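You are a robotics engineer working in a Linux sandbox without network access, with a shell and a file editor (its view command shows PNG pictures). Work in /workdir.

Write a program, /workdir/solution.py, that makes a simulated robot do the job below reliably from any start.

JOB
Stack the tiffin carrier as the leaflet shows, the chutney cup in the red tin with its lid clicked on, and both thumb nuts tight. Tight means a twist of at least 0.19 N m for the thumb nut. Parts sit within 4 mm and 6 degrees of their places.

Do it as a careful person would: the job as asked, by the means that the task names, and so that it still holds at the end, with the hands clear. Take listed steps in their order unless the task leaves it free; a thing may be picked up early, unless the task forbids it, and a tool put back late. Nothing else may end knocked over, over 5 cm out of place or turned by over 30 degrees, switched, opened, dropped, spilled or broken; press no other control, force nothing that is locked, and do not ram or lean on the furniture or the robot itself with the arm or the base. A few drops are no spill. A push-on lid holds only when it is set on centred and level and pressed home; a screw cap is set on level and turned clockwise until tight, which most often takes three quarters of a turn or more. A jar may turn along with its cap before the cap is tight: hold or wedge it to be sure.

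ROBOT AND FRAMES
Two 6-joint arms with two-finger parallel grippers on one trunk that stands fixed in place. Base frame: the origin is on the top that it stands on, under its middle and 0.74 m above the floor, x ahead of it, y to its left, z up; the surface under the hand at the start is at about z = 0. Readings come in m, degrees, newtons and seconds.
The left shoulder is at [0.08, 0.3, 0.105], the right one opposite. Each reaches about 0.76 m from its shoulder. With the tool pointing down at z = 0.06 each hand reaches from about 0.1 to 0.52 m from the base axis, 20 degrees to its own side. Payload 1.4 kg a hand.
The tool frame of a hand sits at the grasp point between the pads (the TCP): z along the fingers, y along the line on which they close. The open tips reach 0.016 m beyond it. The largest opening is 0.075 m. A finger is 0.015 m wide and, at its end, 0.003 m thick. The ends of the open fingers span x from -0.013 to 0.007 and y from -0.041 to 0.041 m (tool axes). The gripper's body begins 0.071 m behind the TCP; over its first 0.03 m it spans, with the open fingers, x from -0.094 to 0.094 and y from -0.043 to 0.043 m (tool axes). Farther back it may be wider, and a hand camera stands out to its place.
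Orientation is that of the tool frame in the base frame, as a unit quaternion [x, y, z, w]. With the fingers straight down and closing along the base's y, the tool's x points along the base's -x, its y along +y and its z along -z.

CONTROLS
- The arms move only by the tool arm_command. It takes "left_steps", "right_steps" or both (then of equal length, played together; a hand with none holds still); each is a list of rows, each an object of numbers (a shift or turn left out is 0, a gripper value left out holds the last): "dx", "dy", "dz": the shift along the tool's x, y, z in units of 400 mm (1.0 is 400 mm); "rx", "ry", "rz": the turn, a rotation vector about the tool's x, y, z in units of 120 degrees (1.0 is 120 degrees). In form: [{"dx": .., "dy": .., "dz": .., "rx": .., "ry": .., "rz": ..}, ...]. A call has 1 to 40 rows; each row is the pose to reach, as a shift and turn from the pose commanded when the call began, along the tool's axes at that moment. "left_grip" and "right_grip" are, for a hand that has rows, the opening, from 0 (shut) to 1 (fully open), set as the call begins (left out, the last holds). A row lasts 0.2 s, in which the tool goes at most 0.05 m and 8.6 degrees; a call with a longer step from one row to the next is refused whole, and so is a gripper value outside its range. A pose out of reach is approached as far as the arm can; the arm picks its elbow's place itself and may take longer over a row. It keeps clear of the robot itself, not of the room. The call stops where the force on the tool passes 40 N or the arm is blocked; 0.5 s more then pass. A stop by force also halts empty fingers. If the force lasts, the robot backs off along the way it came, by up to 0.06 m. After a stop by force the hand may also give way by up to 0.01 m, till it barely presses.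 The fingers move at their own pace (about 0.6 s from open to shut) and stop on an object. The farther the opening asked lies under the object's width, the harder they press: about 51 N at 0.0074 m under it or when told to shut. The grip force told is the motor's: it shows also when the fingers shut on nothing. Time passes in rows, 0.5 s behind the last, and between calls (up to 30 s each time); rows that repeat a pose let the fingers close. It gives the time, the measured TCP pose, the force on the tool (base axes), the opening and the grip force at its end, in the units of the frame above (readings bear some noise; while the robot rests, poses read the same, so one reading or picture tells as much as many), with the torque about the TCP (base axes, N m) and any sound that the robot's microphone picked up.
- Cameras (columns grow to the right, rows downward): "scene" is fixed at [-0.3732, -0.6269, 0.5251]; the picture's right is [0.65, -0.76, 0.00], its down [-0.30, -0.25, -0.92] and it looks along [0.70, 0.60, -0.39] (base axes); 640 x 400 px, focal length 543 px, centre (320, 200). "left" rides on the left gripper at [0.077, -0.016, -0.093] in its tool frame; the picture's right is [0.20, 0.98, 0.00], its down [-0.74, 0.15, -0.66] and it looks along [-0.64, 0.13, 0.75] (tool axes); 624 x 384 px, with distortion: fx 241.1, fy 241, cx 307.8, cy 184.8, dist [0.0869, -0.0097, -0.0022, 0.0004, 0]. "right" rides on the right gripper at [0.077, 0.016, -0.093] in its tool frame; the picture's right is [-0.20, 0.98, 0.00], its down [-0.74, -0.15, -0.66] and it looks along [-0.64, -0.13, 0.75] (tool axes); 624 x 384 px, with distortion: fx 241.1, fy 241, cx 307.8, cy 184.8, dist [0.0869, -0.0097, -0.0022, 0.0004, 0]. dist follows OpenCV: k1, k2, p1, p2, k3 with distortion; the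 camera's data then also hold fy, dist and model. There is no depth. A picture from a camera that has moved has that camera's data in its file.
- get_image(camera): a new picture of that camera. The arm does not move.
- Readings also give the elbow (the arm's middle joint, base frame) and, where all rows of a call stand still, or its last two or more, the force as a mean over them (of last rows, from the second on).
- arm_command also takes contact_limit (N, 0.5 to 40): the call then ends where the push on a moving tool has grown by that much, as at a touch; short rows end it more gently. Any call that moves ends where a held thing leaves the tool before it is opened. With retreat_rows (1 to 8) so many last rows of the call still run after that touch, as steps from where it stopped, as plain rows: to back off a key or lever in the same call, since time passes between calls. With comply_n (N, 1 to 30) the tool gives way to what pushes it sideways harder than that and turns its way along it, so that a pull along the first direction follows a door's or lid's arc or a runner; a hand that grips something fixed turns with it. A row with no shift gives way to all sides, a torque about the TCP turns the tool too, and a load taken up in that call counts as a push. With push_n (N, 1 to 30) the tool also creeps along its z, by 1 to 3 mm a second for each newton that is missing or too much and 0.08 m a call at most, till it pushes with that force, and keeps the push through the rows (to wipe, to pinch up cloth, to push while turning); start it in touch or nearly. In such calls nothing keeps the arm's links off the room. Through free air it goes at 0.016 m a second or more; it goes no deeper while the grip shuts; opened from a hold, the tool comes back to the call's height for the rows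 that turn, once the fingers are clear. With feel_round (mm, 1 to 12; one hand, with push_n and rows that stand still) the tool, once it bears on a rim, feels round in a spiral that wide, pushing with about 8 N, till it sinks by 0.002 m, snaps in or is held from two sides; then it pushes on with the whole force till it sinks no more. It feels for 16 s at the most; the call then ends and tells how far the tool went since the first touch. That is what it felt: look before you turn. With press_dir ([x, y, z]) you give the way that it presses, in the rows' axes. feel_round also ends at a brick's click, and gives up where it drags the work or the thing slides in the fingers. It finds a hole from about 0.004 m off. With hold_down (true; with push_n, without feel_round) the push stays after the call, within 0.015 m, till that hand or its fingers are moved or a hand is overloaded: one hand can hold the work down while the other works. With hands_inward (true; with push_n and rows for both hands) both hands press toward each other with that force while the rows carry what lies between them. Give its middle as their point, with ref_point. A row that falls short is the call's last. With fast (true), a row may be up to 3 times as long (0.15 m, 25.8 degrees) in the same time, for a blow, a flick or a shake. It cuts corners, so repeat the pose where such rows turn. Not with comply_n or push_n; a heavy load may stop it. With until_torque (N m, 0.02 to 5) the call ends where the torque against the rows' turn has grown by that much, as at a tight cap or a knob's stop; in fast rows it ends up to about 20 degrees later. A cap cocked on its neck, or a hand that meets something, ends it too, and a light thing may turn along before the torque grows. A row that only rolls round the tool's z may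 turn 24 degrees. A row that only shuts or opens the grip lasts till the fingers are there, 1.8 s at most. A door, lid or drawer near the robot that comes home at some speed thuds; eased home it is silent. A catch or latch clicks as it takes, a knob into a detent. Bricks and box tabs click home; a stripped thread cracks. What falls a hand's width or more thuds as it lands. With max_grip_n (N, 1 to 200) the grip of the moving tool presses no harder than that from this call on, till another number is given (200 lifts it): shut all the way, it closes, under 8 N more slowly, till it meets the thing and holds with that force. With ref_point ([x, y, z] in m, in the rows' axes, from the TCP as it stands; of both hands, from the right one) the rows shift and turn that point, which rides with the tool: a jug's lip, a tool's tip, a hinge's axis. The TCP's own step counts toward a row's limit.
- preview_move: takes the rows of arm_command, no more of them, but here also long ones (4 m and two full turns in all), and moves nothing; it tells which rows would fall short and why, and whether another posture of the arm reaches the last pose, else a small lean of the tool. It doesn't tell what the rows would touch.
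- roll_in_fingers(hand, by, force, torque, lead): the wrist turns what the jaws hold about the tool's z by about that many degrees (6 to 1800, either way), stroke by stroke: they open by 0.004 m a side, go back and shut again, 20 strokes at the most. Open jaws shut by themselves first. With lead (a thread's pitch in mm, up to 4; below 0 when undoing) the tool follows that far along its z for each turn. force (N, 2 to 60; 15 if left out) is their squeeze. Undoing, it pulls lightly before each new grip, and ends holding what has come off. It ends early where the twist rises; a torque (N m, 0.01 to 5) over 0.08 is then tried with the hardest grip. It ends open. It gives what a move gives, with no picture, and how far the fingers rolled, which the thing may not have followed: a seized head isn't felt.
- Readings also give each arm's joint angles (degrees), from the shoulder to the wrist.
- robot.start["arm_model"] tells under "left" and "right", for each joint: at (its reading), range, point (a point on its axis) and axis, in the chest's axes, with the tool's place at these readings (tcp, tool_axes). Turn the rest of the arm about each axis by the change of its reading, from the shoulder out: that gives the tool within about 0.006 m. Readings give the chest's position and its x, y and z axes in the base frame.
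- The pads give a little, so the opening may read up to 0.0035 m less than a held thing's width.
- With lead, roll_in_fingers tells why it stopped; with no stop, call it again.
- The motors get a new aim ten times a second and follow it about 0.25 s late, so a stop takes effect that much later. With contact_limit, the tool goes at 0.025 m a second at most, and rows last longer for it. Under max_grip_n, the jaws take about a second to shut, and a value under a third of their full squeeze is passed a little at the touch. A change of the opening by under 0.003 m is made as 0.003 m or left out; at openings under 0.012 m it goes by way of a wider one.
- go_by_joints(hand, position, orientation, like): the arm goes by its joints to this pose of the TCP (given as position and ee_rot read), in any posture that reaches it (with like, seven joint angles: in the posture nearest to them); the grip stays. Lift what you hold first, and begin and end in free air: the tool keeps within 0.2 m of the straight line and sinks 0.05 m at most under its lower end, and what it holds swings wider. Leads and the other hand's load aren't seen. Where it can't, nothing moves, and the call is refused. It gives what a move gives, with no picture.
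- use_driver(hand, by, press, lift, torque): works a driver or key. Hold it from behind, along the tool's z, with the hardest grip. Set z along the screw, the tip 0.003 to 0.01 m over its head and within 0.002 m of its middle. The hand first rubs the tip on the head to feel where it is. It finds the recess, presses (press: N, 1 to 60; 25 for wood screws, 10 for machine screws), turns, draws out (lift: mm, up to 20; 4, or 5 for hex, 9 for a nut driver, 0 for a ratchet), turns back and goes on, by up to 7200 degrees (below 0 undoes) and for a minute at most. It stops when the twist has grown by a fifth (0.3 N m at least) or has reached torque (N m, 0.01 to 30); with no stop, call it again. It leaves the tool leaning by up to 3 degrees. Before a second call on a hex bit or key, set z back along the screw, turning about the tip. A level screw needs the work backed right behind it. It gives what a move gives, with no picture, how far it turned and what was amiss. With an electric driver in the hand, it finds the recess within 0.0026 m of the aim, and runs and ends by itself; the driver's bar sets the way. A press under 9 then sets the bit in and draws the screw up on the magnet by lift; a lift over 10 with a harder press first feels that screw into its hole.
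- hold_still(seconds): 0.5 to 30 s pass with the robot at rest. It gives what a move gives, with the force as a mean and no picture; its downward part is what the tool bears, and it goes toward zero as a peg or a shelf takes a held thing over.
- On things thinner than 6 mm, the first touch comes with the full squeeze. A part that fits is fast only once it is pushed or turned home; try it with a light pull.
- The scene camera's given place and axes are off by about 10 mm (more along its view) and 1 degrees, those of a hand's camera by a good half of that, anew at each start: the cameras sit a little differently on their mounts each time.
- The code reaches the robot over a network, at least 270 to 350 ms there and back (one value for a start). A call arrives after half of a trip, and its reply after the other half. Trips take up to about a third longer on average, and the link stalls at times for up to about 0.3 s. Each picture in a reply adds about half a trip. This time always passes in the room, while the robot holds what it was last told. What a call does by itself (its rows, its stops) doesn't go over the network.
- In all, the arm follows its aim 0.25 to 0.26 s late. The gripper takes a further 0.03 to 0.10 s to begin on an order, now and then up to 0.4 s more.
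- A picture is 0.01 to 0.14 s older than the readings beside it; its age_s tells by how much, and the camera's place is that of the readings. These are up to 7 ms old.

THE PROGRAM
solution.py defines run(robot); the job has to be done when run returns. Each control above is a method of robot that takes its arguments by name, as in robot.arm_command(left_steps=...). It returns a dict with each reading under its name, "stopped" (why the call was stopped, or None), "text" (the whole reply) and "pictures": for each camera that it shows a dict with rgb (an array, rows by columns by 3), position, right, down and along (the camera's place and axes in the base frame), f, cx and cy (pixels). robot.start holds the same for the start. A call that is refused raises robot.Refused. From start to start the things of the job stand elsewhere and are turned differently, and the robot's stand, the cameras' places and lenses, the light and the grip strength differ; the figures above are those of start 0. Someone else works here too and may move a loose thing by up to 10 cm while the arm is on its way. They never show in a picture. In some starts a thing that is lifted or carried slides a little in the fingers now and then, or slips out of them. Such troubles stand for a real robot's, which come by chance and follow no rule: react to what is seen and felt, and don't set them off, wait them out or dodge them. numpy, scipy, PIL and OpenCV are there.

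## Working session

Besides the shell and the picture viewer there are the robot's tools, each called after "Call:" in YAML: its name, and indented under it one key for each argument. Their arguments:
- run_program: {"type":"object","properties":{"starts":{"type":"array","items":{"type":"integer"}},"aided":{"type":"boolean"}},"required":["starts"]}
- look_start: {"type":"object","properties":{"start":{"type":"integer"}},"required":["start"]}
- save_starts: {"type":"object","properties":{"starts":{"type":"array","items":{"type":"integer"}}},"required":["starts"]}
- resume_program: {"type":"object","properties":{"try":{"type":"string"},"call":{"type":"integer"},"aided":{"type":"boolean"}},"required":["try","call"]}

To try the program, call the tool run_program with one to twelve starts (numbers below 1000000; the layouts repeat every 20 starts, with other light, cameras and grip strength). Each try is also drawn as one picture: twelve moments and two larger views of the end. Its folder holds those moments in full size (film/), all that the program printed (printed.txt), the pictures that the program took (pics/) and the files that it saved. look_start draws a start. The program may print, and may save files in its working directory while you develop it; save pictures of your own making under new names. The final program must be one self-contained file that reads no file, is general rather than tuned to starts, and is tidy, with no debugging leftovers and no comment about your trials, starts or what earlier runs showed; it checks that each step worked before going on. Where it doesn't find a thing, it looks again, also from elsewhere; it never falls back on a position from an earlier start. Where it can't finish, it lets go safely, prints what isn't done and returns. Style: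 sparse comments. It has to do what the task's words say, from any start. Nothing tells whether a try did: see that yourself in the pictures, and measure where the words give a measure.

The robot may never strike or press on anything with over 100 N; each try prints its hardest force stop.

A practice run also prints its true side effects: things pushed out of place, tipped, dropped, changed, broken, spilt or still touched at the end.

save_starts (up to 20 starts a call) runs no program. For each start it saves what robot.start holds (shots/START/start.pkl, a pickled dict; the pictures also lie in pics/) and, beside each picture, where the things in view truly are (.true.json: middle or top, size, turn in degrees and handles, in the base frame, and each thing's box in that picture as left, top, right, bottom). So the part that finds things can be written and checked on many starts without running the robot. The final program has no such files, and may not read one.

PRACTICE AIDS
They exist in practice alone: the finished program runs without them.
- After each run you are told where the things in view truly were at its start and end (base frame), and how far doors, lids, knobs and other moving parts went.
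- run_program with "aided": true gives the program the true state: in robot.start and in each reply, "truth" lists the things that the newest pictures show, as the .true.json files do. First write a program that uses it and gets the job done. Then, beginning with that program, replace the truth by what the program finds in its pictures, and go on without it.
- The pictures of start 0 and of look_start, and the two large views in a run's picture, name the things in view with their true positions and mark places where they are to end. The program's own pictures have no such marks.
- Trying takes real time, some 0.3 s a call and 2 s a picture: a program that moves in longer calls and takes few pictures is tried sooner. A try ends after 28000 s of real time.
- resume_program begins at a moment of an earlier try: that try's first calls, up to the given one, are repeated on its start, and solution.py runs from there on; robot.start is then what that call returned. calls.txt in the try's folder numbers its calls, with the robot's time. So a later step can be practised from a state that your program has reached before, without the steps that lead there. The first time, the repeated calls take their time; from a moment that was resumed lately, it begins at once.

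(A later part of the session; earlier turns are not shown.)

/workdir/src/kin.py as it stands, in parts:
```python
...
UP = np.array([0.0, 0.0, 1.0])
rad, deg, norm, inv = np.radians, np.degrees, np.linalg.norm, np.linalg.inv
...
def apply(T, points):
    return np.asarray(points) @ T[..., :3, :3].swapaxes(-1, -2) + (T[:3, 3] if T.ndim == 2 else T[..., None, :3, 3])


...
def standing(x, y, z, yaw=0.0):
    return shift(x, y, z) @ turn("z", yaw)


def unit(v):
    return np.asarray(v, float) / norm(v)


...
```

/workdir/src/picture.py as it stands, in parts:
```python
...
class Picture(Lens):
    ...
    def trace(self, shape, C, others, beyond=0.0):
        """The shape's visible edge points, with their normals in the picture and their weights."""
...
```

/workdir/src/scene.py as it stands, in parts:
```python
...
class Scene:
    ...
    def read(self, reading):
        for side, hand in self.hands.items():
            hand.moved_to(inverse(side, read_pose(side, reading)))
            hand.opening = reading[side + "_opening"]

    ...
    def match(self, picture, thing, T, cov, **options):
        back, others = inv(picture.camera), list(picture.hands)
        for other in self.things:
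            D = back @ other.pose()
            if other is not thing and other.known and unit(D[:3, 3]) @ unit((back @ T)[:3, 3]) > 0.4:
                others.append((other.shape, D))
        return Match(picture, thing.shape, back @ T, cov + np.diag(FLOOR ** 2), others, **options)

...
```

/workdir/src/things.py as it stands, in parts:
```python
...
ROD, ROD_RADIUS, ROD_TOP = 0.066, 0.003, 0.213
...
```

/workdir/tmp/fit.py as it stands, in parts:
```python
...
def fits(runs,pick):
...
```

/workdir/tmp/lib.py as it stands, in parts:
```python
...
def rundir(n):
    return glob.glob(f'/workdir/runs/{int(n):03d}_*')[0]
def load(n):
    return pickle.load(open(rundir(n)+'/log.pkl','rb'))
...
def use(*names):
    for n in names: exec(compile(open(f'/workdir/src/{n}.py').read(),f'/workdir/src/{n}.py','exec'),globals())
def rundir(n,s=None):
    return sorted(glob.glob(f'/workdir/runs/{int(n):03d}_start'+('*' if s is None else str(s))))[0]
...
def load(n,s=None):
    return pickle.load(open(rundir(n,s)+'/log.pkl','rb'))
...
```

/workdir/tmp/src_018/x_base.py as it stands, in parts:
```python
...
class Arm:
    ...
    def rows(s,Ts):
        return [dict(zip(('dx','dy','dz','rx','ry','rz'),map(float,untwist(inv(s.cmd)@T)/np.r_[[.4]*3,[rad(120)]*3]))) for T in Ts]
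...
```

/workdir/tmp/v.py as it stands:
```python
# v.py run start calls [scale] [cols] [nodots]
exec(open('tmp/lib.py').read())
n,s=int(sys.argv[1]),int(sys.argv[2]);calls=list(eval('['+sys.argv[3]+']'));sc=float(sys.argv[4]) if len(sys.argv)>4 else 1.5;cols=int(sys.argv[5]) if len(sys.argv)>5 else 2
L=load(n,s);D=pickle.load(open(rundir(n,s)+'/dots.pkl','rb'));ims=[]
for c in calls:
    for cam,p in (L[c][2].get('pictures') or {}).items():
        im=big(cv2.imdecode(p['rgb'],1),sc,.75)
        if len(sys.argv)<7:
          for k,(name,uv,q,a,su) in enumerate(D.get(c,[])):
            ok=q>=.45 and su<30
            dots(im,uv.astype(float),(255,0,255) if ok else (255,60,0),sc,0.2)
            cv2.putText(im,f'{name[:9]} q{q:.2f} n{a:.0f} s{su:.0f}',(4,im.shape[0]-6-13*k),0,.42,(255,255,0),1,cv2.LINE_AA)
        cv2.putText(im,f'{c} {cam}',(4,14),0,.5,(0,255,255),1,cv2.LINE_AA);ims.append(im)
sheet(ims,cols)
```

View /workdir/tmp/a.png

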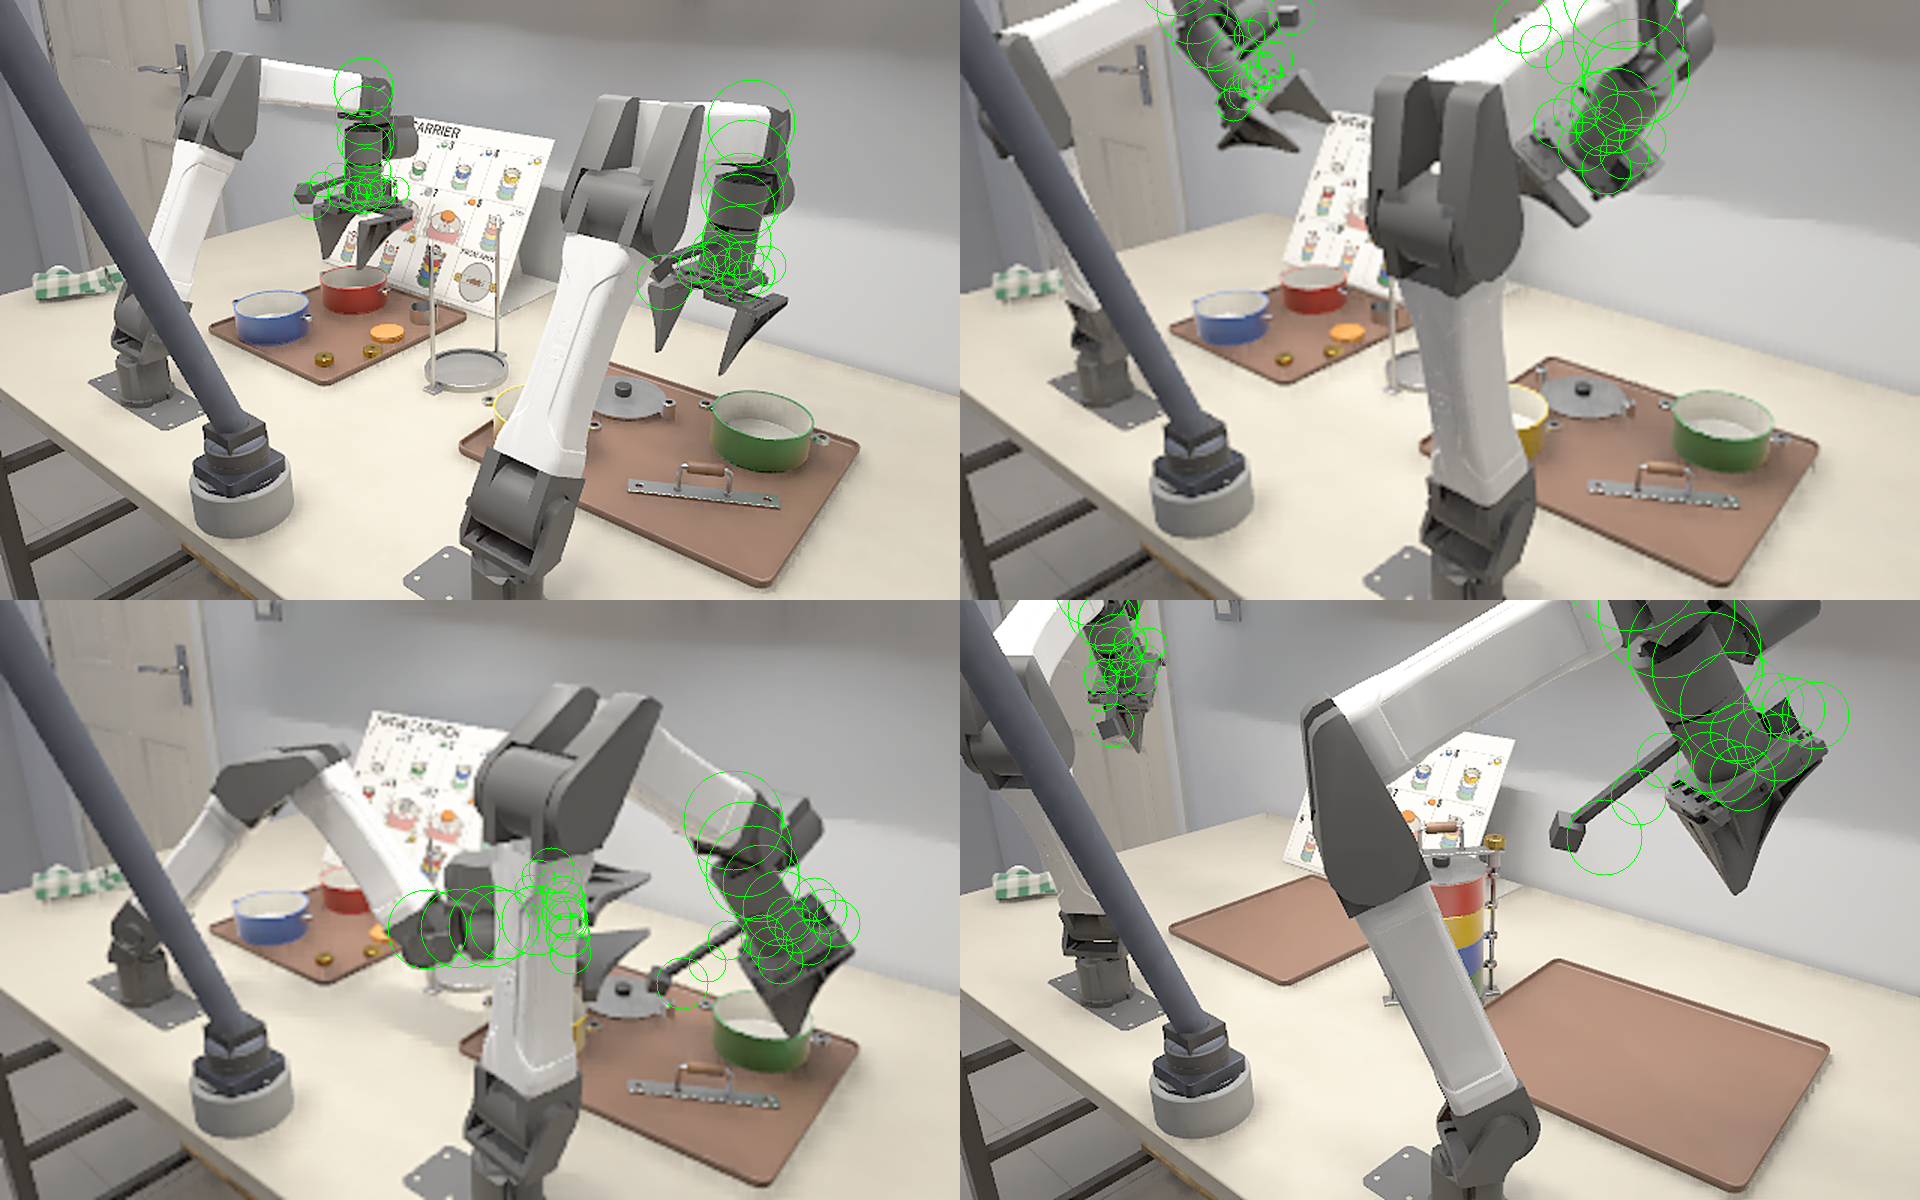

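```bash
cd /workdir && cat > tmp/ins.py <<'E'
# ins.py run start a b : compact insertion trace
import sys,re
a,b=int(sys.argv[3]),int(sys.argv[4])
for l in open(f'runs/{int(sys.argv[1]):03d}_start{sys.argv[2]}/trace.txt'):
    m=re.match(r' *(\d+) +([\d.]+) (.*)',l)
    if not m or not a<=int(m[1])<=b:continue
    s=re.sub(r' +',' ',m[3].strip()).replace('[ ','[').replace(' ]',']');B=re.findall(r'\[.*?\]|None',s)
    if s.startswith('inspect'):
        print(m[1],m[2],'rel',B[0],'sd',' '.join(B[1].split()[:3]),'true',B[4],'base',B[6])
    elif s.startswith('play'):print('   ',m[1],'play',s[5],B[3])
    elif s.startswith(('vantage','setback','jump','unseen','note','short','TEXT')):print('   ',m[1],s[:90])
E
python tmp/ins.py 19 1 425 555 | grep -v "play"
```

```text
    425 vantage right doubt 0.74 [1 1 0 1] [0.3 -151.8 -29.3]
428 1038.2 rel [-1.3 0.6 223.8 0.2 0.3 0.4] sd [0.7 0.5 0.3 true [362, -70, 223, 238, 14, 1] base [428, -70, 0, 213, 178, 0]
432 1045.1 rel [-0.6 1.8 215. 0.1 0.2 0.4] sd [0.6 0.4 0.3 true [360, -69, 214, 229, 13, 1] base [428, -70, 0, 213, 178, 0]
435 1051.0 rel [-1.1 2.2 217.2 0.2 0.3 -0.1] sd [0.5 0.4 0.3 true [360, -70, 216, 232, 13, 1] base [428, -70, 0, 213, 178, 0]
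    435 vantage right doubt 0.37 [1 1 1 0] [-149.9 -12. -76.9]
    438 jump right frame [3.8 -0.3 0.9 0.3 0.2 -1.5] 0.71 0.77
438 1061.2 rel [1. 7.1 217.9 0.4 0.3 1.3] sd [0.6 1.4 0.6 true [360, -69, 217, 232, 13, 1] base [428, -70, 0, 213, 178, 0]
441 1067.2 rel [0.2 -1.2 218.7 0. -0.5 -0.8] sd [0.4 0.6 0.3 true [366, -68, 216, 232, 12, 2] base [428, -70, 0, 213, 178, 0]
444 1073.0 rel [1.3 -0.2 217.6 0.2 -0.3 0.] sd [0.3 0.5 0.3 true [365, -67, 215, 231, 13, 2] base [428, -70, 0, 213, 178, 0]
447 1078.8 rel [0.2 0.4 217.3 -0.1 -0.2 0.1] sd [0.3 0.5 0.3 true [365, -68, 215, 231, 13, 2] base [428, -70, 0, 213, 178, 0]
450 1083.7 rel [-0.7 0.2 214.7 -0.4 0.9 -0.1] sd [0.4 0.7 0.3 true [366, -69, 212, 229, 13, 3] base [428, -70, 0, 213, 178, 0]
454 1091.0 rel [-0.3 2.2 218.2 0.3 0.1 -0.1] sd [0.4 0.7 0.3 true [364, -69, 216, 231, 13, 2] base [428, -70, 0, 213, 178, 0]
457 1096.7 rel [0.6 1. 217.6 0.1 -0.4 -0.2] sd [0.3 0.5 0.3 true [365, -68, 215, 231, 13, 2] base [428, -70, 0, 213, 178, 0]
    457 vantage right doubt 0.37 [1 1 1 0] [-197.5 -38.1 -69.1]
460 1102.0 rel [0.9 0.7 217.7 0.2 -0.5 -0.1] sd [0.3 0.5 0.3 true [365, -67, 215, 231, 13, 2] base [428, -70, 0, 213, 178, 0]
463 1107.8 rel [0.9 -0.2 217.7 -0.2 -0.3 0.1] sd [0.3 0.5 0.3 true [366, -67, 215, 231, 13, 3] base [428, -70, 0, 213, 178, 0]
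466 1113.6 rel [0. 1.2 218.3 0. 0.3 -0.1] sd [0.3 0.5 0.3 true [365, -68, 216, 232, 13, 3] base [428, -70, 0, 213, 178, 0]
469 1119.6 rel [0.3 1. 217.7 0.2 -0. 0.] sd [0.3 0.5 0.3 true [365, -67, 215, 231, 13, 3] base [428, -70, 0, 213, 178, 0]
472 1125.3 rel [1.2 -0.2 217.5 -0.3 -0.3 -0.2] sd [0.3 0.5 0.3 true [366, -66, 215, 231, 13, 3] base [428, -70, 0, 213, 178, 0]
475 1130.9 rel [0.3 0.6 216.9 0.2 -0.2 0.3] sd [0.3 0.5 0.3 true [366, -67, 214, 230, 14, 2] base [428, -70, 0, 213, 178, 0]
478 1135.8 rel [-0.7 -0.5 214.8 -0.4 1.4 0.1] sd [0.5 0.8 0.3 true [367, -68, 212, 229, 14, 4] base [428, -70, 0, 213, 178, 0]
482 1143.3 rel [-0.8 2.4 217.8 -0.1 -0.1 0.1] sd [0.5 0.9 0.3 true [364, -69, 215, 231, 14, 3] base [428, -70, 0, 213, 178, 0]
485 1148.9 rel [-0.5 2.8 218.2 0. -0.1 -0.5] sd [0.4 0.7 0.3 true [364, -69, 215, 231, 13, 3] base [428, -70, 0, 213, 178, 0]
    485 vantage right doubt 0.39 [1 1 1 0] [-200.1 -37.1 -61.]
488 1152.6 rel [-0.2 2.8 218.3 0.1 -0.1 -0.5] sd [0.3 0.6 0.3 true [364, -68, 215, 232, 13, 3] base [428, -70, 0, 213, 178, 0]
491 1158.2 rel [-0.2 1.4 217.3 0.1 -0.2 0.1] sd [0.3 0.6 0.3 true [366, -68, 215, 231, 14, 3] base [428, -70, 0, 213, 178, 0]
494 1164.2 rel [1.4 -0.1 218.4 -0.3 0.1 -0.] sd [0.3 0.6 0.3 true [367, -66, 216, 232, 14, 3] base [428, -70, 0, 213, 178, 0]
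497 1170.4 rel [1.5 -0.4 218.2 -0.2 -0.2 0.2] sd [0.3 0.5 0.3 true [368, -66, 215, 232, 14, 3] base [428, -70, 0, 213, 178, 0]
500 1176.4 rel [-0.1 -0.3 217.3 0.1 -0.1 0.1] sd [0.3 0.5 0.3 true [368, -67, 214, 231, 14, 3] base [428, -70, 0, 213, 178, 0]
503 1181.4 rel [0. -0.7 214.9 -0.5 1.5 -0.1] sd [0.5 0.8 0.3 true [368, -67, 212, 229, 14, 4] base [428, -70, 0, 213, 178, 0]
507 1189.0 rel [1.1 1.1 217.6 0.1 -0.5 0.1] sd [0.5 0.8 0.3 true [366, -67, 215, 231, 14, 3] base [428, -70, 0, 213, 178, 0]
510 1194.9 rel [-0.1 1.3 216.9 0.1 0.2 0.1] sd [0.4 0.7 0.3 true [366, -68, 214, 230, 14, 3] base [428, -70, 0, 213, 178, 0]
    510 setback the first thumb nut doesn't go in
    512 vantage right doubt 0.69 [1 1 1 0] [-123.1 -52.2 -110.8]
515 1205.7 rel [0.1 -2.1 225.7 -0.6 -0.4 0.1] sd [0.3 0.5 0.3 true [367, -68, 223, 240, -1, 3] base [428, -70, 0, 213, 178, 0]
519 1212.8 rel [-0. 0.6 217.9 0. -0.1 -0.1] sd [0.3 0.4 0.3 true [365, -68, 216, 232, -1, 2] base [428, -70, 0, 213, 178, 0]
    519 vantage right doubt 0.38 [1 1 0 1] [-35.6 -164.8 -33.]
522 1221.6 rel [0.7 -0. 217.6 -0.2 -0.2 -0.1] sd [0.4 0.4 0.2 true [365, -67, 216, 232, -1, 2] base [428, -70, 0, 213, 178, 0]
525 1227.4 rel [0.8 0.6 217.6 -0.1 -0.3 0.] sd [0.4 0.4 0.2 true [364, -67, 216, 232, -1, 2] base [428, -70, 0, 213, 178, 0]
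528 1233.3 rel [0.3 0. 217.7 -0.3 -0. 0.] sd [0.4 0.4 0.2 true [364, -68, 216, 232, -1, 2] base [428, -70, 0, 213, 178, 0]
531 1238.2 rel [0.4 -1.8 213.3 -1.5 1. -0.1] sd [0.7 0.5 0.3 true [364, -67, 211, 228, -1, 4] base [428, -70, 0, 213, 178, 0]
535 1245.8 rel [-1.3 1.7 216.9 -0.2 0.8 0.3] sd [0.7 0.5 0.3 true [360, -68, 216, 231, 0, 2] base [428, -70, 0, 213, 178, 0]
538 1251.8 rel [0.8 1.6 216.5 -0. -0.5 -0.4] sd [0.6 0.4 0.3 true [360, -67, 216, 231, -1, 1] base [428, -70, 0, 213, 178, 0]
    538 vantage right doubt 0.34 [1 1 0 1] [-35.7 -157.5 -107.4]
541 1257.9 rel [1.1 1.3 216.6 -0.1 -0.2 -0.4] sd [0.5 0.3 0.3 true [360, -66, 216, 231, -1, 1] base [428, -70, 0, 213, 178, 0]
544 1263.8 rel [0.7 0.3 217.3 -0.1 -0.1 -0.1] sd [0.4 0.3 0.3 true [361, -67, 217, 232, -1, 1] base [428, -70, 0, 213, 178, 0]
547 1269.6 rel [0.7 -0.2 217.8 -0.4 0.2 0.1] sd [0.4 0.3 0.3 true [362, -67, 217, 232, 0, 1] base [428, -70, 0, 213, 178, 0]
550 1274.5 rel [-0.1 -0.6 208.3 0.3 -0.2 0.1] sd [0.6 0.5 0.3 true [362, -67, 208, 223, 0, 0] base [428, -70, 0, 213, 178, 0]
    550 note first stroke 65.0
555 1284.6 rel [0.6 0.1 208.4 0.1 -0.9 -64.6] sd [0.6 1. 0.5 true [361, -68, 208, 222, -63, 0] base [427, -70, 0, 213, 178, 0]
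```

```bash
cd /workdir && python tmp/ins.py 19 3 440 525 | grep -v "play"; echo; python tmp/ins.py 19 0 527 607 | grep -v "play"
```

```text
    445 vantage left doubt 0.58 [1 1 0 0] [-45.9 203.9 35.1]
449 1091.0 rel [0.2 1.6 224.6 0.2 -1. -0.2] sd [0.7 0.5 0.3 true [362, -155, 223, 240, -26, 4] base [358, -90, 0, 213, -85, 0]
453 1097.5 rel [-0.8 -0.9 217.2 -0.3 -0.4 -0.1] sd [0.6 0.4 0.3 true [364, -157, 216, 232, -26, 3] base [358, -90, 0, 213, -85, 0]
    453 vantage left doubt 0.46 [1 1 0 0] [96.6 184.7 -15.9]
456 1104.5 rel [-1.1 -0.4 217.1 -0.5 -0.6 -0.1] sd [0.6 0.4 0.2 true [364, -157, 216, 232, -26, 3] base [358, -90, 0, 213, -85, 0]
459 1110.3 rel [-1.5 0.5 218.4 -0.1 0.1 -0.1] sd [0.6 0.4 0.2 true [363, -156, 217, 233, -26, 2] base [358, -90, 0, 213, -85, 0]
462 1115.7 rel [0.3 0. 217.7 -0. 0.1 0.2] sd [0.6 0.4 0.2 true [364, -154, 217, 232, -26, 2] base [358, -90, 0, 213, -85, 0]
465 1120.2 rel [0.6 -0.3 213.8 -1.6 -1.3 0.1] sd [0.9 0.5 0.3 true [365, -154, 212, 229, -26, 4] base [358, -90, 0, 213, -85, 0]
469 1127.4 rel [0.1 -0.6 218.3 -0.3 0.3 0.1] sd [0.9 0.5 0.3 true [365, -154, 217, 233, -26, 2] base [358, -90, 0, 213, -85, 0]
    469 vantage left doubt 0.43 [1 1 0 0] [98.6 184.8 -17.9]
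472 1131.0 rel [-0. -0.2 218.2 -0.3 0.2 0.] sd [0.8 0.4 0.3 true [365, -154, 217, 232, -26, 2] base [358, -90, 0, 213, -85, 0]
475 1135.7 rel [0.1 -0.3 214. -1.8 -1.1 -0.1] sd [1. 0.5 0.3 true [366, -154, 212, 229, -26, 3] base [358, -90, 0, 213, -85, 0]
479 1142.8 rel [0.3 0.1 217.4 0.1 0.4 0.1] sd [1. 0.5 0.3 true [365, -153, 216, 231, -26, 2] base [358, -90, 0, 213, -85, 0]
    479 vantage left doubt 0.43 [1 1 0 0] [98.2 185.5 -18.2]
482 1146.5 rel [0.2 0.4 217.3 0.1 0.3 0.1] sd [0.8 0.4 0.3 true [365, -153, 216, 231, -26, 2] base [358, -90, 0, 213, -85, 0]
485 1151.3 rel [0.4 0.2 214. -1.1 -0.9 0.] sd [1. 0.5 0.3 true [365, -153, 212, 229, -26, 3] base [358, -90, 0, 213, -85, 0]
489 1158.4 rel [0.6 0.3 217.4 0.1 0.3 0.5] sd [1. 0.5 0.3 true [365, -153, 216, 231, -25, 2] base [358, -90, 0, 213, -85, 0]
    489 setback the second thumb nut doesn't go in
    491 vantage left doubt 0.57 [1 1 0 0] [98.3 184.9 -17.6]
494 1165.3 rel [0.2 0.9 225.1 0.1 -0.2 0.1] sd [0.8 0.4 0.3 true [364, -153, 224, 239, -25, 2] base [358, -90, 0, 213, -85, 0]
498 1171.5 rel [-0.3 0.4 218.2 -0. -0.2 0.2] sd [0.7 0.4 0.3 true [365, -154, 217, 232, -25, 2] base [358, -90, 0, 213, -85, 0]
    498 vantage left doubt 0.46 [1 1 0 0] [-108.8 156.6 -52.4]
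501 1181.3 rel [0.6 0.6 217.6 0. -0.5 0.2] sd [0.4 0.3 0.2 true [364, -154, 217, 232, -25, 2] base [358, -90, 0, 213, -85, 0]
504 1186.8 rel [0.3 -0.1 217.8 0.2 -0.1 -0.] sd [0.4 0.3 0.2 true [365, -155, 217, 232, -26, 1] base [358, -90, 0, 213, -85, 0]
507 1191.7 rel [-0.4 0.5 212.1 -0.7 -0.9 -0.2] sd [0.5 0.5 0.3 true [364, -155, 211, 227, -26, 2] base [358, -90, 0, 213, -85, 0]
511 1198.6 rel [0.1 -0.2 218.5 0.1 -0.1 0.3] sd [0.5 0.5 0.3 true [364, -155, 218, 233, -25, 1] base [358, -90, 0, 213, -85, 0]
    511 vantage left doubt 0.42 [1 1 0 0] [51.4 196.2 -50.7]
514 1208.5 rel [0.3 0.6 218.3 0.3 -0.4 0.5] sd [0.5 0.4 0.3 true [364, -155, 217, 233, -25, 1] base [358, -90, 0, 213, -85, 0]
517 1213.9 rel [0.2 -0.2 217.3 -0. -0.1 -0.] sd [0.5 0.3 0.3 true [364, -155, 216, 232, -26, 1] base [358, -90, 0, 213, -85, 0]
520 1218.7 rel [-0.7 0.1 208.4 -0.5 0.9 -0.3] sd [1. 0.5 0.4 true [364, -155, 208, 223, -25, 0] base [358, -90, 0, 213, -85, 0]
    520 note first stroke 80.0
525 1228.3 rel [0.1 0.2 208. 1.9 0.3 -80.3] sd [0.5 0.4 0.3 true [364, -155, 208, 222, -103, 0] base [358, -90, 0, 213, -85, 0]

    528 vantage right doubt 0.63 [1 1 1 1] [-59.5 -117. -96.3]
    532 jump right first thumb nut [-3.1 0.4 -2.3 -2.3 2. 0.] 0.56 0.62
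532 1256.2 rel [-2.3 1.3 224.1 -2. 1.8 0.2] sd [1.5 0.5 1.2 true [314, 21, 225, 240, -171, 2] base [379, 22, 0, 213, -180, 0]
536 1262.7 rel [1.4 1.5 219.6 1.5 -0. -0.2] sd [0.5 0.4 0.3 true [315, 22, 218, 235, -172, 3] base [379, 22, 0, 213, -180, 0]
539 1267.9 rel [0.6 2.5 217.9 0. -0.3 -0.] sd [0.4 0.4 0.3 true [314, 23, 216, 233, -172, 4] base [379, 22, 0, 213, -180, 0]
    539 vantage right doubt 0.37 [1 1 1 1] [-107.6 -161. 5.3]
542 1275.2 rel [1.2 2.3 218. 0.2 -0.6 -0.] sd [0.4 0.4 0.3 true [314, 23, 216, 233, -172, 4] base [379, 22, 0, 213, -180, 0]
545 1280.8 rel [-0.7 -0.1 217.5 0.5 -0.3 0.1] sd [0.4 0.4 0.3 true [314, 20, 216, 232, -171, 3] base [379, 22, 0, 213, -180, 0]
548 1286.1 rel [0.7 -0.1 218.8 0.1 -0.2 -0.] sd [0.4 0.4 0.3 true [315, 22, 217, 234, -172, 3] base [379, 22, 0, 213, -180, 0]
551 1290.8 rel [1.2 0.5 213.7 -0.7 -0.2 0.] sd [0.7 0.5 0.4 true [315, 22, 212, 228, -171, 3] base [379, 22, 0, 213, -180, 0]
    555 jump right frame [-0.4 0.2 0. -0. 0.1 -2.4] 0.58 0.65
555 1297.5 rel [-3.4 -1.9 217.2 -0. -0.2 2.3] sd [1.9 0.9 0.7 true [315, 20, 215, 231, -172, 3] base [379, 22, 0, 213, -180, 0]
558 1303.0 rel [0.9 2.1 217.5 0.4 0.3 -2.2] sd [0.6 0.5 0.3 true [314, 24, 216, 232, -174, 2] base [379, 22, 0, 213, -180, 0]
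    558 vantage right doubt 0.35 [1 1 1 1] [-111.5 -162.1 9.9]
561 1306.6 rel [1.3 2.3 217.5 0.5 0.2 -2.2] sd [0.5 0.4 0.3 true [314, 24, 216, 232, -174, 2] base [379, 22, 0, 213, -180, 0]
564 1312.2 rel [0.3 -0.4 218.7 -0.1 -0.1 0.1] sd [0.5 0.4 0.3 true [315, 22, 217, 233, -171, 3] base [379, 22, 0, 213, -180, 0]
567 1316.8 rel [0.5 -1. 214. -1.6 0.6 -0.1] sd [0.7 0.5 0.4 true [316, 21, 212, 229, -171, 4] base [379, 22, 0, 213, -180, 0]
    571 jump right frame [-0.6 -0. -0.1 0. 0.1 -2.5] 0.58 0.66
571 1323.9 rel [-2.5 -1.1 217.8 -0.1 0. 2.5] sd [2. 0.9 0.7 true [314, 22, 216, 232, -171, 3] base [379, 22, 0, 213, -180, 0]
574 1329.4 rel [2.1 1.3 217.8 -0. -0. -1.8] sd [0.6 0.5 0.4 true [315, 24, 216, 232, -174, 3] base [379, 22, 0, 213, -180, 0]
    574 vantage right doubt 0.35 [1 1 1 1] [-111.1 -162.3 10.2]
    577 jump right frame [-0.3 0.3 -0.1 0. 0. -2.2] 0.6 0.67
577 1333.0 rel [0.2 0. 217.7 0. -0.1 0.3] sd [1.9 0.9 0.6 true [315, 25, 216, 232, -173, 3] base [379, 22, 0, 213, -180, 0]
580 1337.7 rel [2.9 1.6 213.7 -1.4 0.4 -2.1] sd [0.7 0.6 0.4 true [315, 25, 212, 229, -173, 4] base [379, 22, 0, 213, -180, 0]
584 1345.0 rel [-1.1 0.9 218.4 -0.1 0.1 -0.2] sd [0.7 0.6 0.4 true [313, 21, 217, 233, -172, 3] base [379, 22, 0, 213, -180, 0]
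    584 setback the first thumb nut doesn't go in
    586 vantage right doubt 0.68 [1 1 1 1] [-106.7 -104.7 -99.2]
    589 jump right first thumb nut [-1.9 0.9 -1.5 -3. 2.8 0.] 0.59 0.69
589 1356.2 rel [-0.5 1.2 222.3 -2.4 2.3 -0.1] sd [1.7 0.5 1.2 true [314, 22, 223, 239, -171, 3] base [379, 22, 0, 213, -180, 0]
593 1362.5 rel [1.7 -0.6 219.2 1.9 -1.4 0.] sd [0.5 0.4 0.3 true [316, 22, 217, 235, -171, 5] base [379, 22, 0, 213, -180, 0]
596 1367.8 rel [-0.7 0.6 217.2 0.1 -0.4 0.] sd [0.4 0.3 0.3 true [313, 21, 216, 232, -171, 3] base [379, 22, 0, 213, -180, 0]
    596 vantage right doubt 0.44 [1 1 1 1] [-104.1 -151.2 -21.]
    599 jump right first thumb nut [0.1 -0.4 -0.2 -1.3 -3.3 -0.] 0.72 0.84
599 1374.1 rel [-0.1 0.4 217. -0.9 -4. 0.1] sd [2.4 0.7 0.4 true [314, 21, 216, 232, -171, 3] base [379, 22, 0, 213, -180, 0]
602 1378.3 rel [-0.1 0.6 208.4 1.3 -1. -0.] sd [0.7 0.5 0.3 true [313, 21, 208, 223, -169, 0] base [379, 22, 0, 213, -180, 0]
    602 note first stroke 90.0
607 1388.5 rel [0.4 0.4 208.3 2.9 -1. -89.6] sd [0.5 0.8 0.3 true [313, 21, 208, 222, 109, 0] base [379, 22, 0, 213, -180, 0]
```

```bash
cd /workdir && export OMP_NUM_THREADS=1 && python tmp/v.py 19 1 431,432,437,438,499,500,546,547 1.0 2
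```

```text
(no output)
```

View /workdir/tmp/a.png

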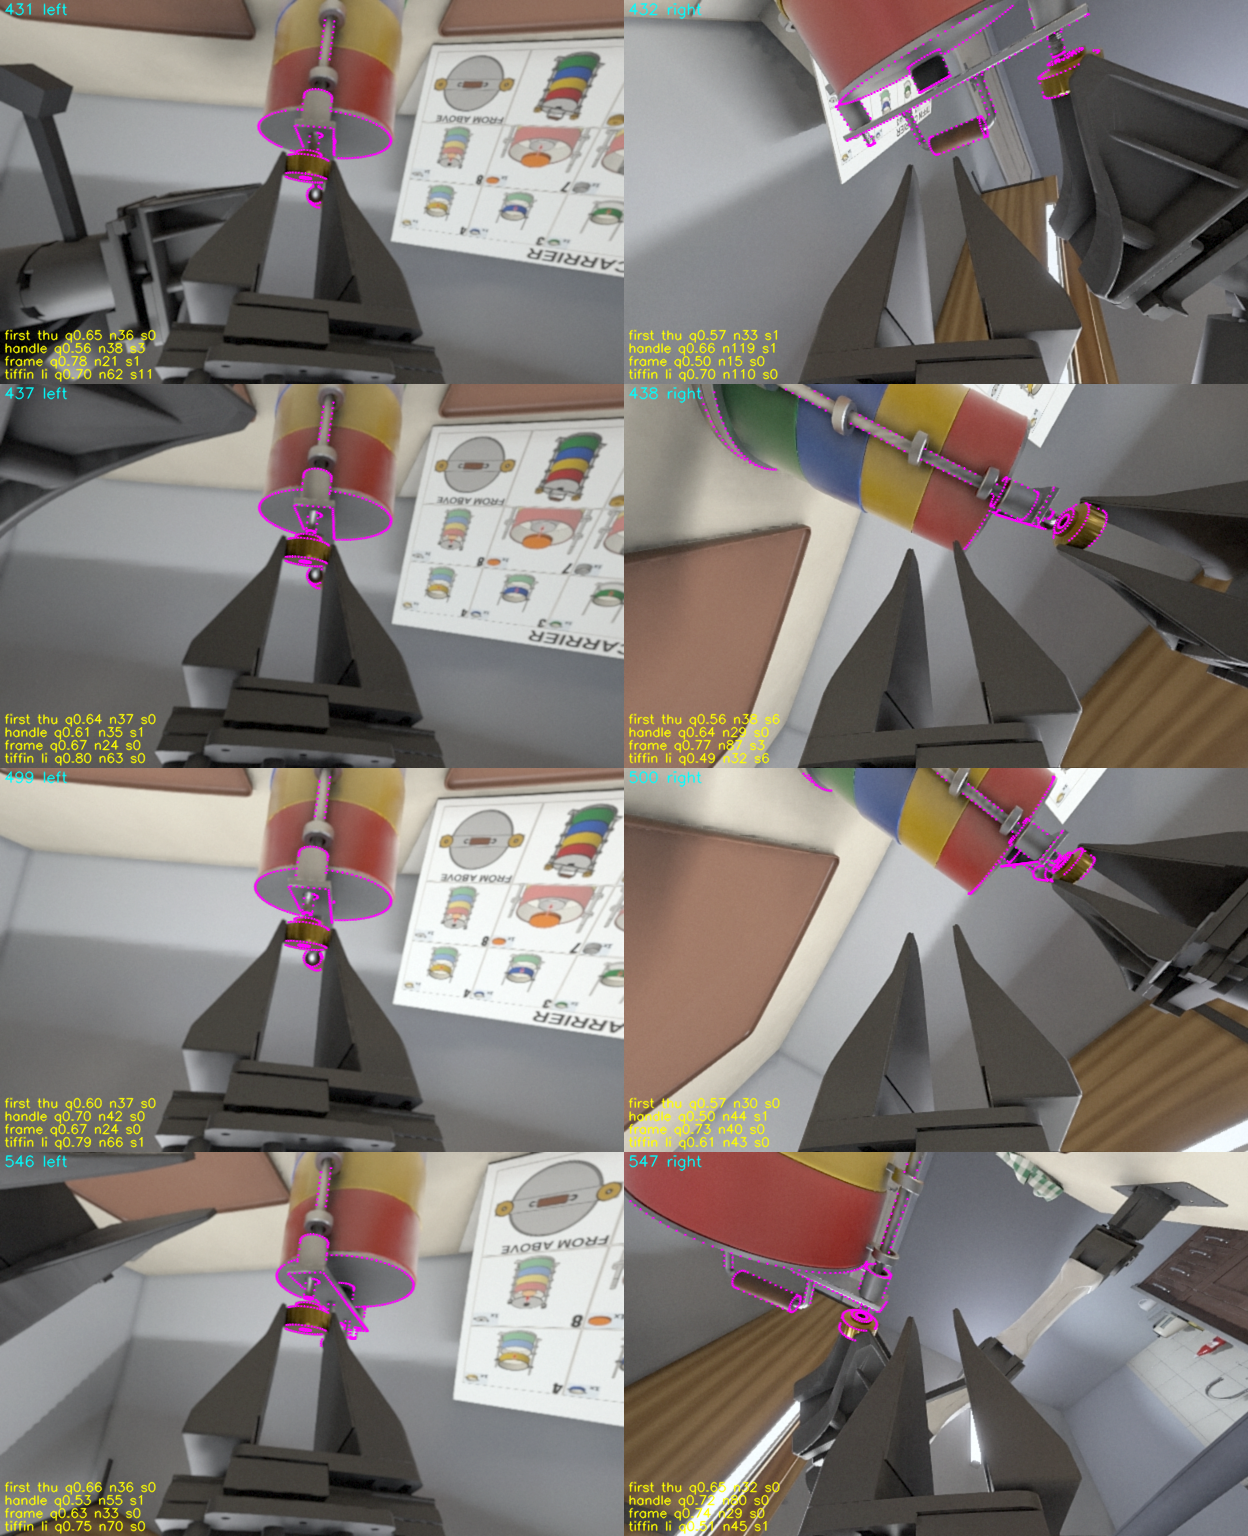

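```bash
cd /workdir && export OMP_NUM_THREADS=1 && cat > tmp/lat.py <<'E'
exec(open('tmp/lib.py').read());use('kin','shapes','things','picture')
np.set_printoptions(precision=1,suppress=True,linewidth=200)
for s,a,b in((1,425,550),(3,400,520),(0,527,664)):
    L=load(19,s);F=pickle.load(open(rundir(19,s)+'/fits.pkl','rb'));rows={}
    for c in range(a,b):
        f={x['name']:x for x in F if x['call']==c};n=[k for k in f if 'nut' in k and f[k]['q']>.45]
        tr=L[c][2].get('truth')
        if not n or not tr or 'frame' not in f:continue
        fr=[t for t in tr if t['name']=='tiffin frame'];cam=f['frame']['camera']
        if not fr:continue
        n=min(n,key=lambda k:-(cam@f[k]['C'])[2,3]);N=cam@f[n]['C']
        if N[2,3]<.212:continue
        nt=min((t for t in tr if t['name']=='thumb nut'),key=lambda t:norm(N[:3,3]-t['centre']))
        Tf=standing(*fr[0]['centre'][:2],0,fr[0]['yaw']);rod=min(apply(Tf,[(g*ROD,0,ROD_TOP) for g in(-1,1)]),key=lambda p:norm(p-N[:3,3]))
        true=np.array(nt['centre'])-rod;P=apply(N,(0,0,.0072));ray=P-cam[:3,3];h=unit(ray*(1,1,0));lat=np.cross(UP,h);out=[]
        for k,z in(('frame',ROD_TOP),('handle',.015),('tiffin lid',.04)):
            if k in f and f[k]['q']>.45:
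                R=min(apply(cam@f[k]['C'],[(g*ROD,0,z) for g in(-1,1)]),key=lambda p:norm(p-P));e=(P-R-true)*1000;out+=[e@lat,e@unit(ray),e@np.cross(unit(ray),lat)]
            else:out+=[np.nan]*3
        rows.setdefault((n[:3],f[n]['side'][0],int(round(deg(np.arctan2(h[1],h[0]))/15)*15),int(round(deg(np.arcsin(unit(ray)[2]))/15)*15)),[]).append(out+[norm(ray)*1000,f['frame']['n']])
    for k,v in rows.items():
        v=np.array(v);m=np.nanmean(v,0);print(s,k,len(v),'frame',m[:3],np.nanstd(v[:,:2],0),'handle',m[3:6],'lid',m[6:9],'d %.0f n %.0f'%tuple(m[9:]))
E
python tmp/lat.py 2>&1 | grep -v -i "warn\|nanmean\|nanvar\|keepdims"
```

```text
1 ('fir', 'l', -15, -15) 27 frame [-0.3 -3.3  0.8] [0.5 1.8] handle [-1.  -3.3  0.3] lid [ 0.6 -1.9  1. ] d 139 n 24
1 ('fir', 'r', 90, 15) 3 frame [-0.   0.2  0.2] [0.1 0.2] handle [-0.6 -0.4 -0.3] lid [-1.5  0.9 -0.1] d 155 n 15
1 ('fir', 'r', 0, 30) 7 frame [ 0.7 -2.5  3. ] [0.2 0.6] handle [ 0.  -2.2  2.8] lid [ 1.3 -0.3  2.7] d 171 n 90
1 ('fir', 'r', 15, 15) 17 frame [ 0.2 -3.4  3. ] [0.3 0.6] handle [-0.1 -3.7  3.8] lid [ 1.  -2.1  3. ] d 212 n 42
1 ('fir', 'l', -30, -15) 11 frame [-0.1 -1.3  0.6] [0.3 1.7] handle [-0.8 -1.3  0.3] lid [ 1.  -0.4  0.7] d 140 n 31
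1 ('fir', 'r', 15, 45) 2 frame [ 0.9 -0.6  2.6] [0.3 0.6] handle [ 0.4 -1.4  3.4] lid [ 1.5 -0.1  2.2] d 175 n 9
1 ('fir', 'r', 75, 15) 6 frame [ 0.5 -0.2  1. ] [0.9 0.4] handle [ 0.8 -0.9  0.3] lid [0.6 0.7 1.1] d 170 n 42
1 ('fir', 'r', 75, 30) 3 frame [-1.   0.   0.8] [0.3 0.2] handle [-0.9 -0.8 -0.1] lid [-1.3  0.6  0.5] d 194 n 29
3 ('fir', 'l', -15, -15) 5 frame [-0.6  0.2 -0. ] [0.2 0.8] handle [-1.8 -0.4 -0.4] lid [-2.2 -0.1  0.2] d 144 n 35
3 ('fir', 'r', 165, -45) 3 frame [ 0.9  0.5 -0.2] [0.  0.4] handle [2.  0.6 0.1] lid [ 2.   0.  -0.5] d 172 n 22
3 ('fir', 'r', 105, 0) 1 frame [-0.2 -0.8  0.1] [0. 0.] handle [-0.2 -1.6  0.4] lid [ 0.4 -1.7  0.3] d 237 n 13
3 ('fir', 'r', 120, 0) 1 frame [ 0.1 -0.9  0.3] [0. 0.] handle [-0.1 -2.1  0.6] lid [ 0.5 -1.9  0.4] d 235 n 13
3 ('sec', 'r', 45, -30) 21 frame [-0.3 -2.1 -0.3] [0.4 1.1] handle [-0.  -3.3 -1. ] lid [-2.  -2.8 -0.6] d 132 n 26
3 ('sec', 'l', -75, 0) 1 frame [ 0.8 -0.3  0. ] [0. 0.] handle [-0.5  0.6 -0. ] lid [1.  1.8 0.6] d 210 n 11
3 ('sec', 'l', -75, -15) 1 frame [ 0.1 -0.6  0.5] [0. 0.] handle [-1.2  0.7  0.4] lid [0.3 2.  0.8] d 212 n 11
3 ('sec', 'l', -120, 0) 9 frame [0.1 2.3 0.3] [0.4 0.9] handle [-0.5  3.7  0.1] lid [1.5 3.8 0.2] d 211 n 10
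3 ('sec', 'l', -120, 15) 1 frame [0.3 2.9 0.7] [0. 0.] handle [-0.2  4.5  0.8] lid [1.9 4.1 1. ] d 212 n 10
0 ('fir', 'l', 0, -15) 15 frame [ 0.7 -1.7  0.1] [0.3 0.8] handle [ 2.  -1.  -0.5] lid [ 2.3 -1.7  1.8] d 138 n 29
0 ('fir', 'l', 0, -30) 1 frame [ 0.9 -2.1  0.4] [0. 0.] handle [ 2.1 -1.1 -0.4] lid [ 2.4 -1.7  1.6] d 138 n 29
0 ('fir', 'r', 60, 0) 15 frame [ 0.3 -1.5  1.1] [0.4 1.1] handle [1.6 1.4 0.8] lid [2.8 1.5 2.8] d 197 n 105
0 ('fir', 'l', -15, -15) 5 frame [ 0.3 -1.5  0.2] [0.3 0.3] handle [ 1.3 -0.8 -0.5] lid [ 1.  -1.8  1.9] d 138 n 28
0 ('sec', 'r', 105, -15) 8 frame [ 0.6  2.5 -0.4] [0.3 0.7] handle [0.9 1.6 0.3] lid [1.6 2.5 2.1] d 240 n 20
0 ('sec', 'r', 105, 30) 2 frame [-0.5  2.1 -2.5] [0.2 0.9] handle [nan nan nan] lid [ 1.8  2.2 -0.6] d 259 n 40
```

```bash
cd /workdir && ls && wc -l src/*.py && cat build.sh
```

```text
build.sh
pics
runs
shots
solution.py
src
start0
tmp
   274 src/arm.py
    96 src/dev.py
   694 src/job.py
   173 src/kin.py
   251 src/picture.py
    93 src/plan.py
   283 src/scene.py
    92 src/shapes.py
   142 src/things.py
   109 src/track.py
    23 src/x1.py
    24 src/x2.py
    28 src/x3.py
    74 src/x4.py
    64 src/x_base.py
  2420 total
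cd /workdir/src; cat kin.py shapes.py things.py picture.py track.py scene.py arm.py plan.py job.py dev.py $@ > ../solution.py; python -c "import ast;ast.parse(open('/workdir/solution.py').read())"
```

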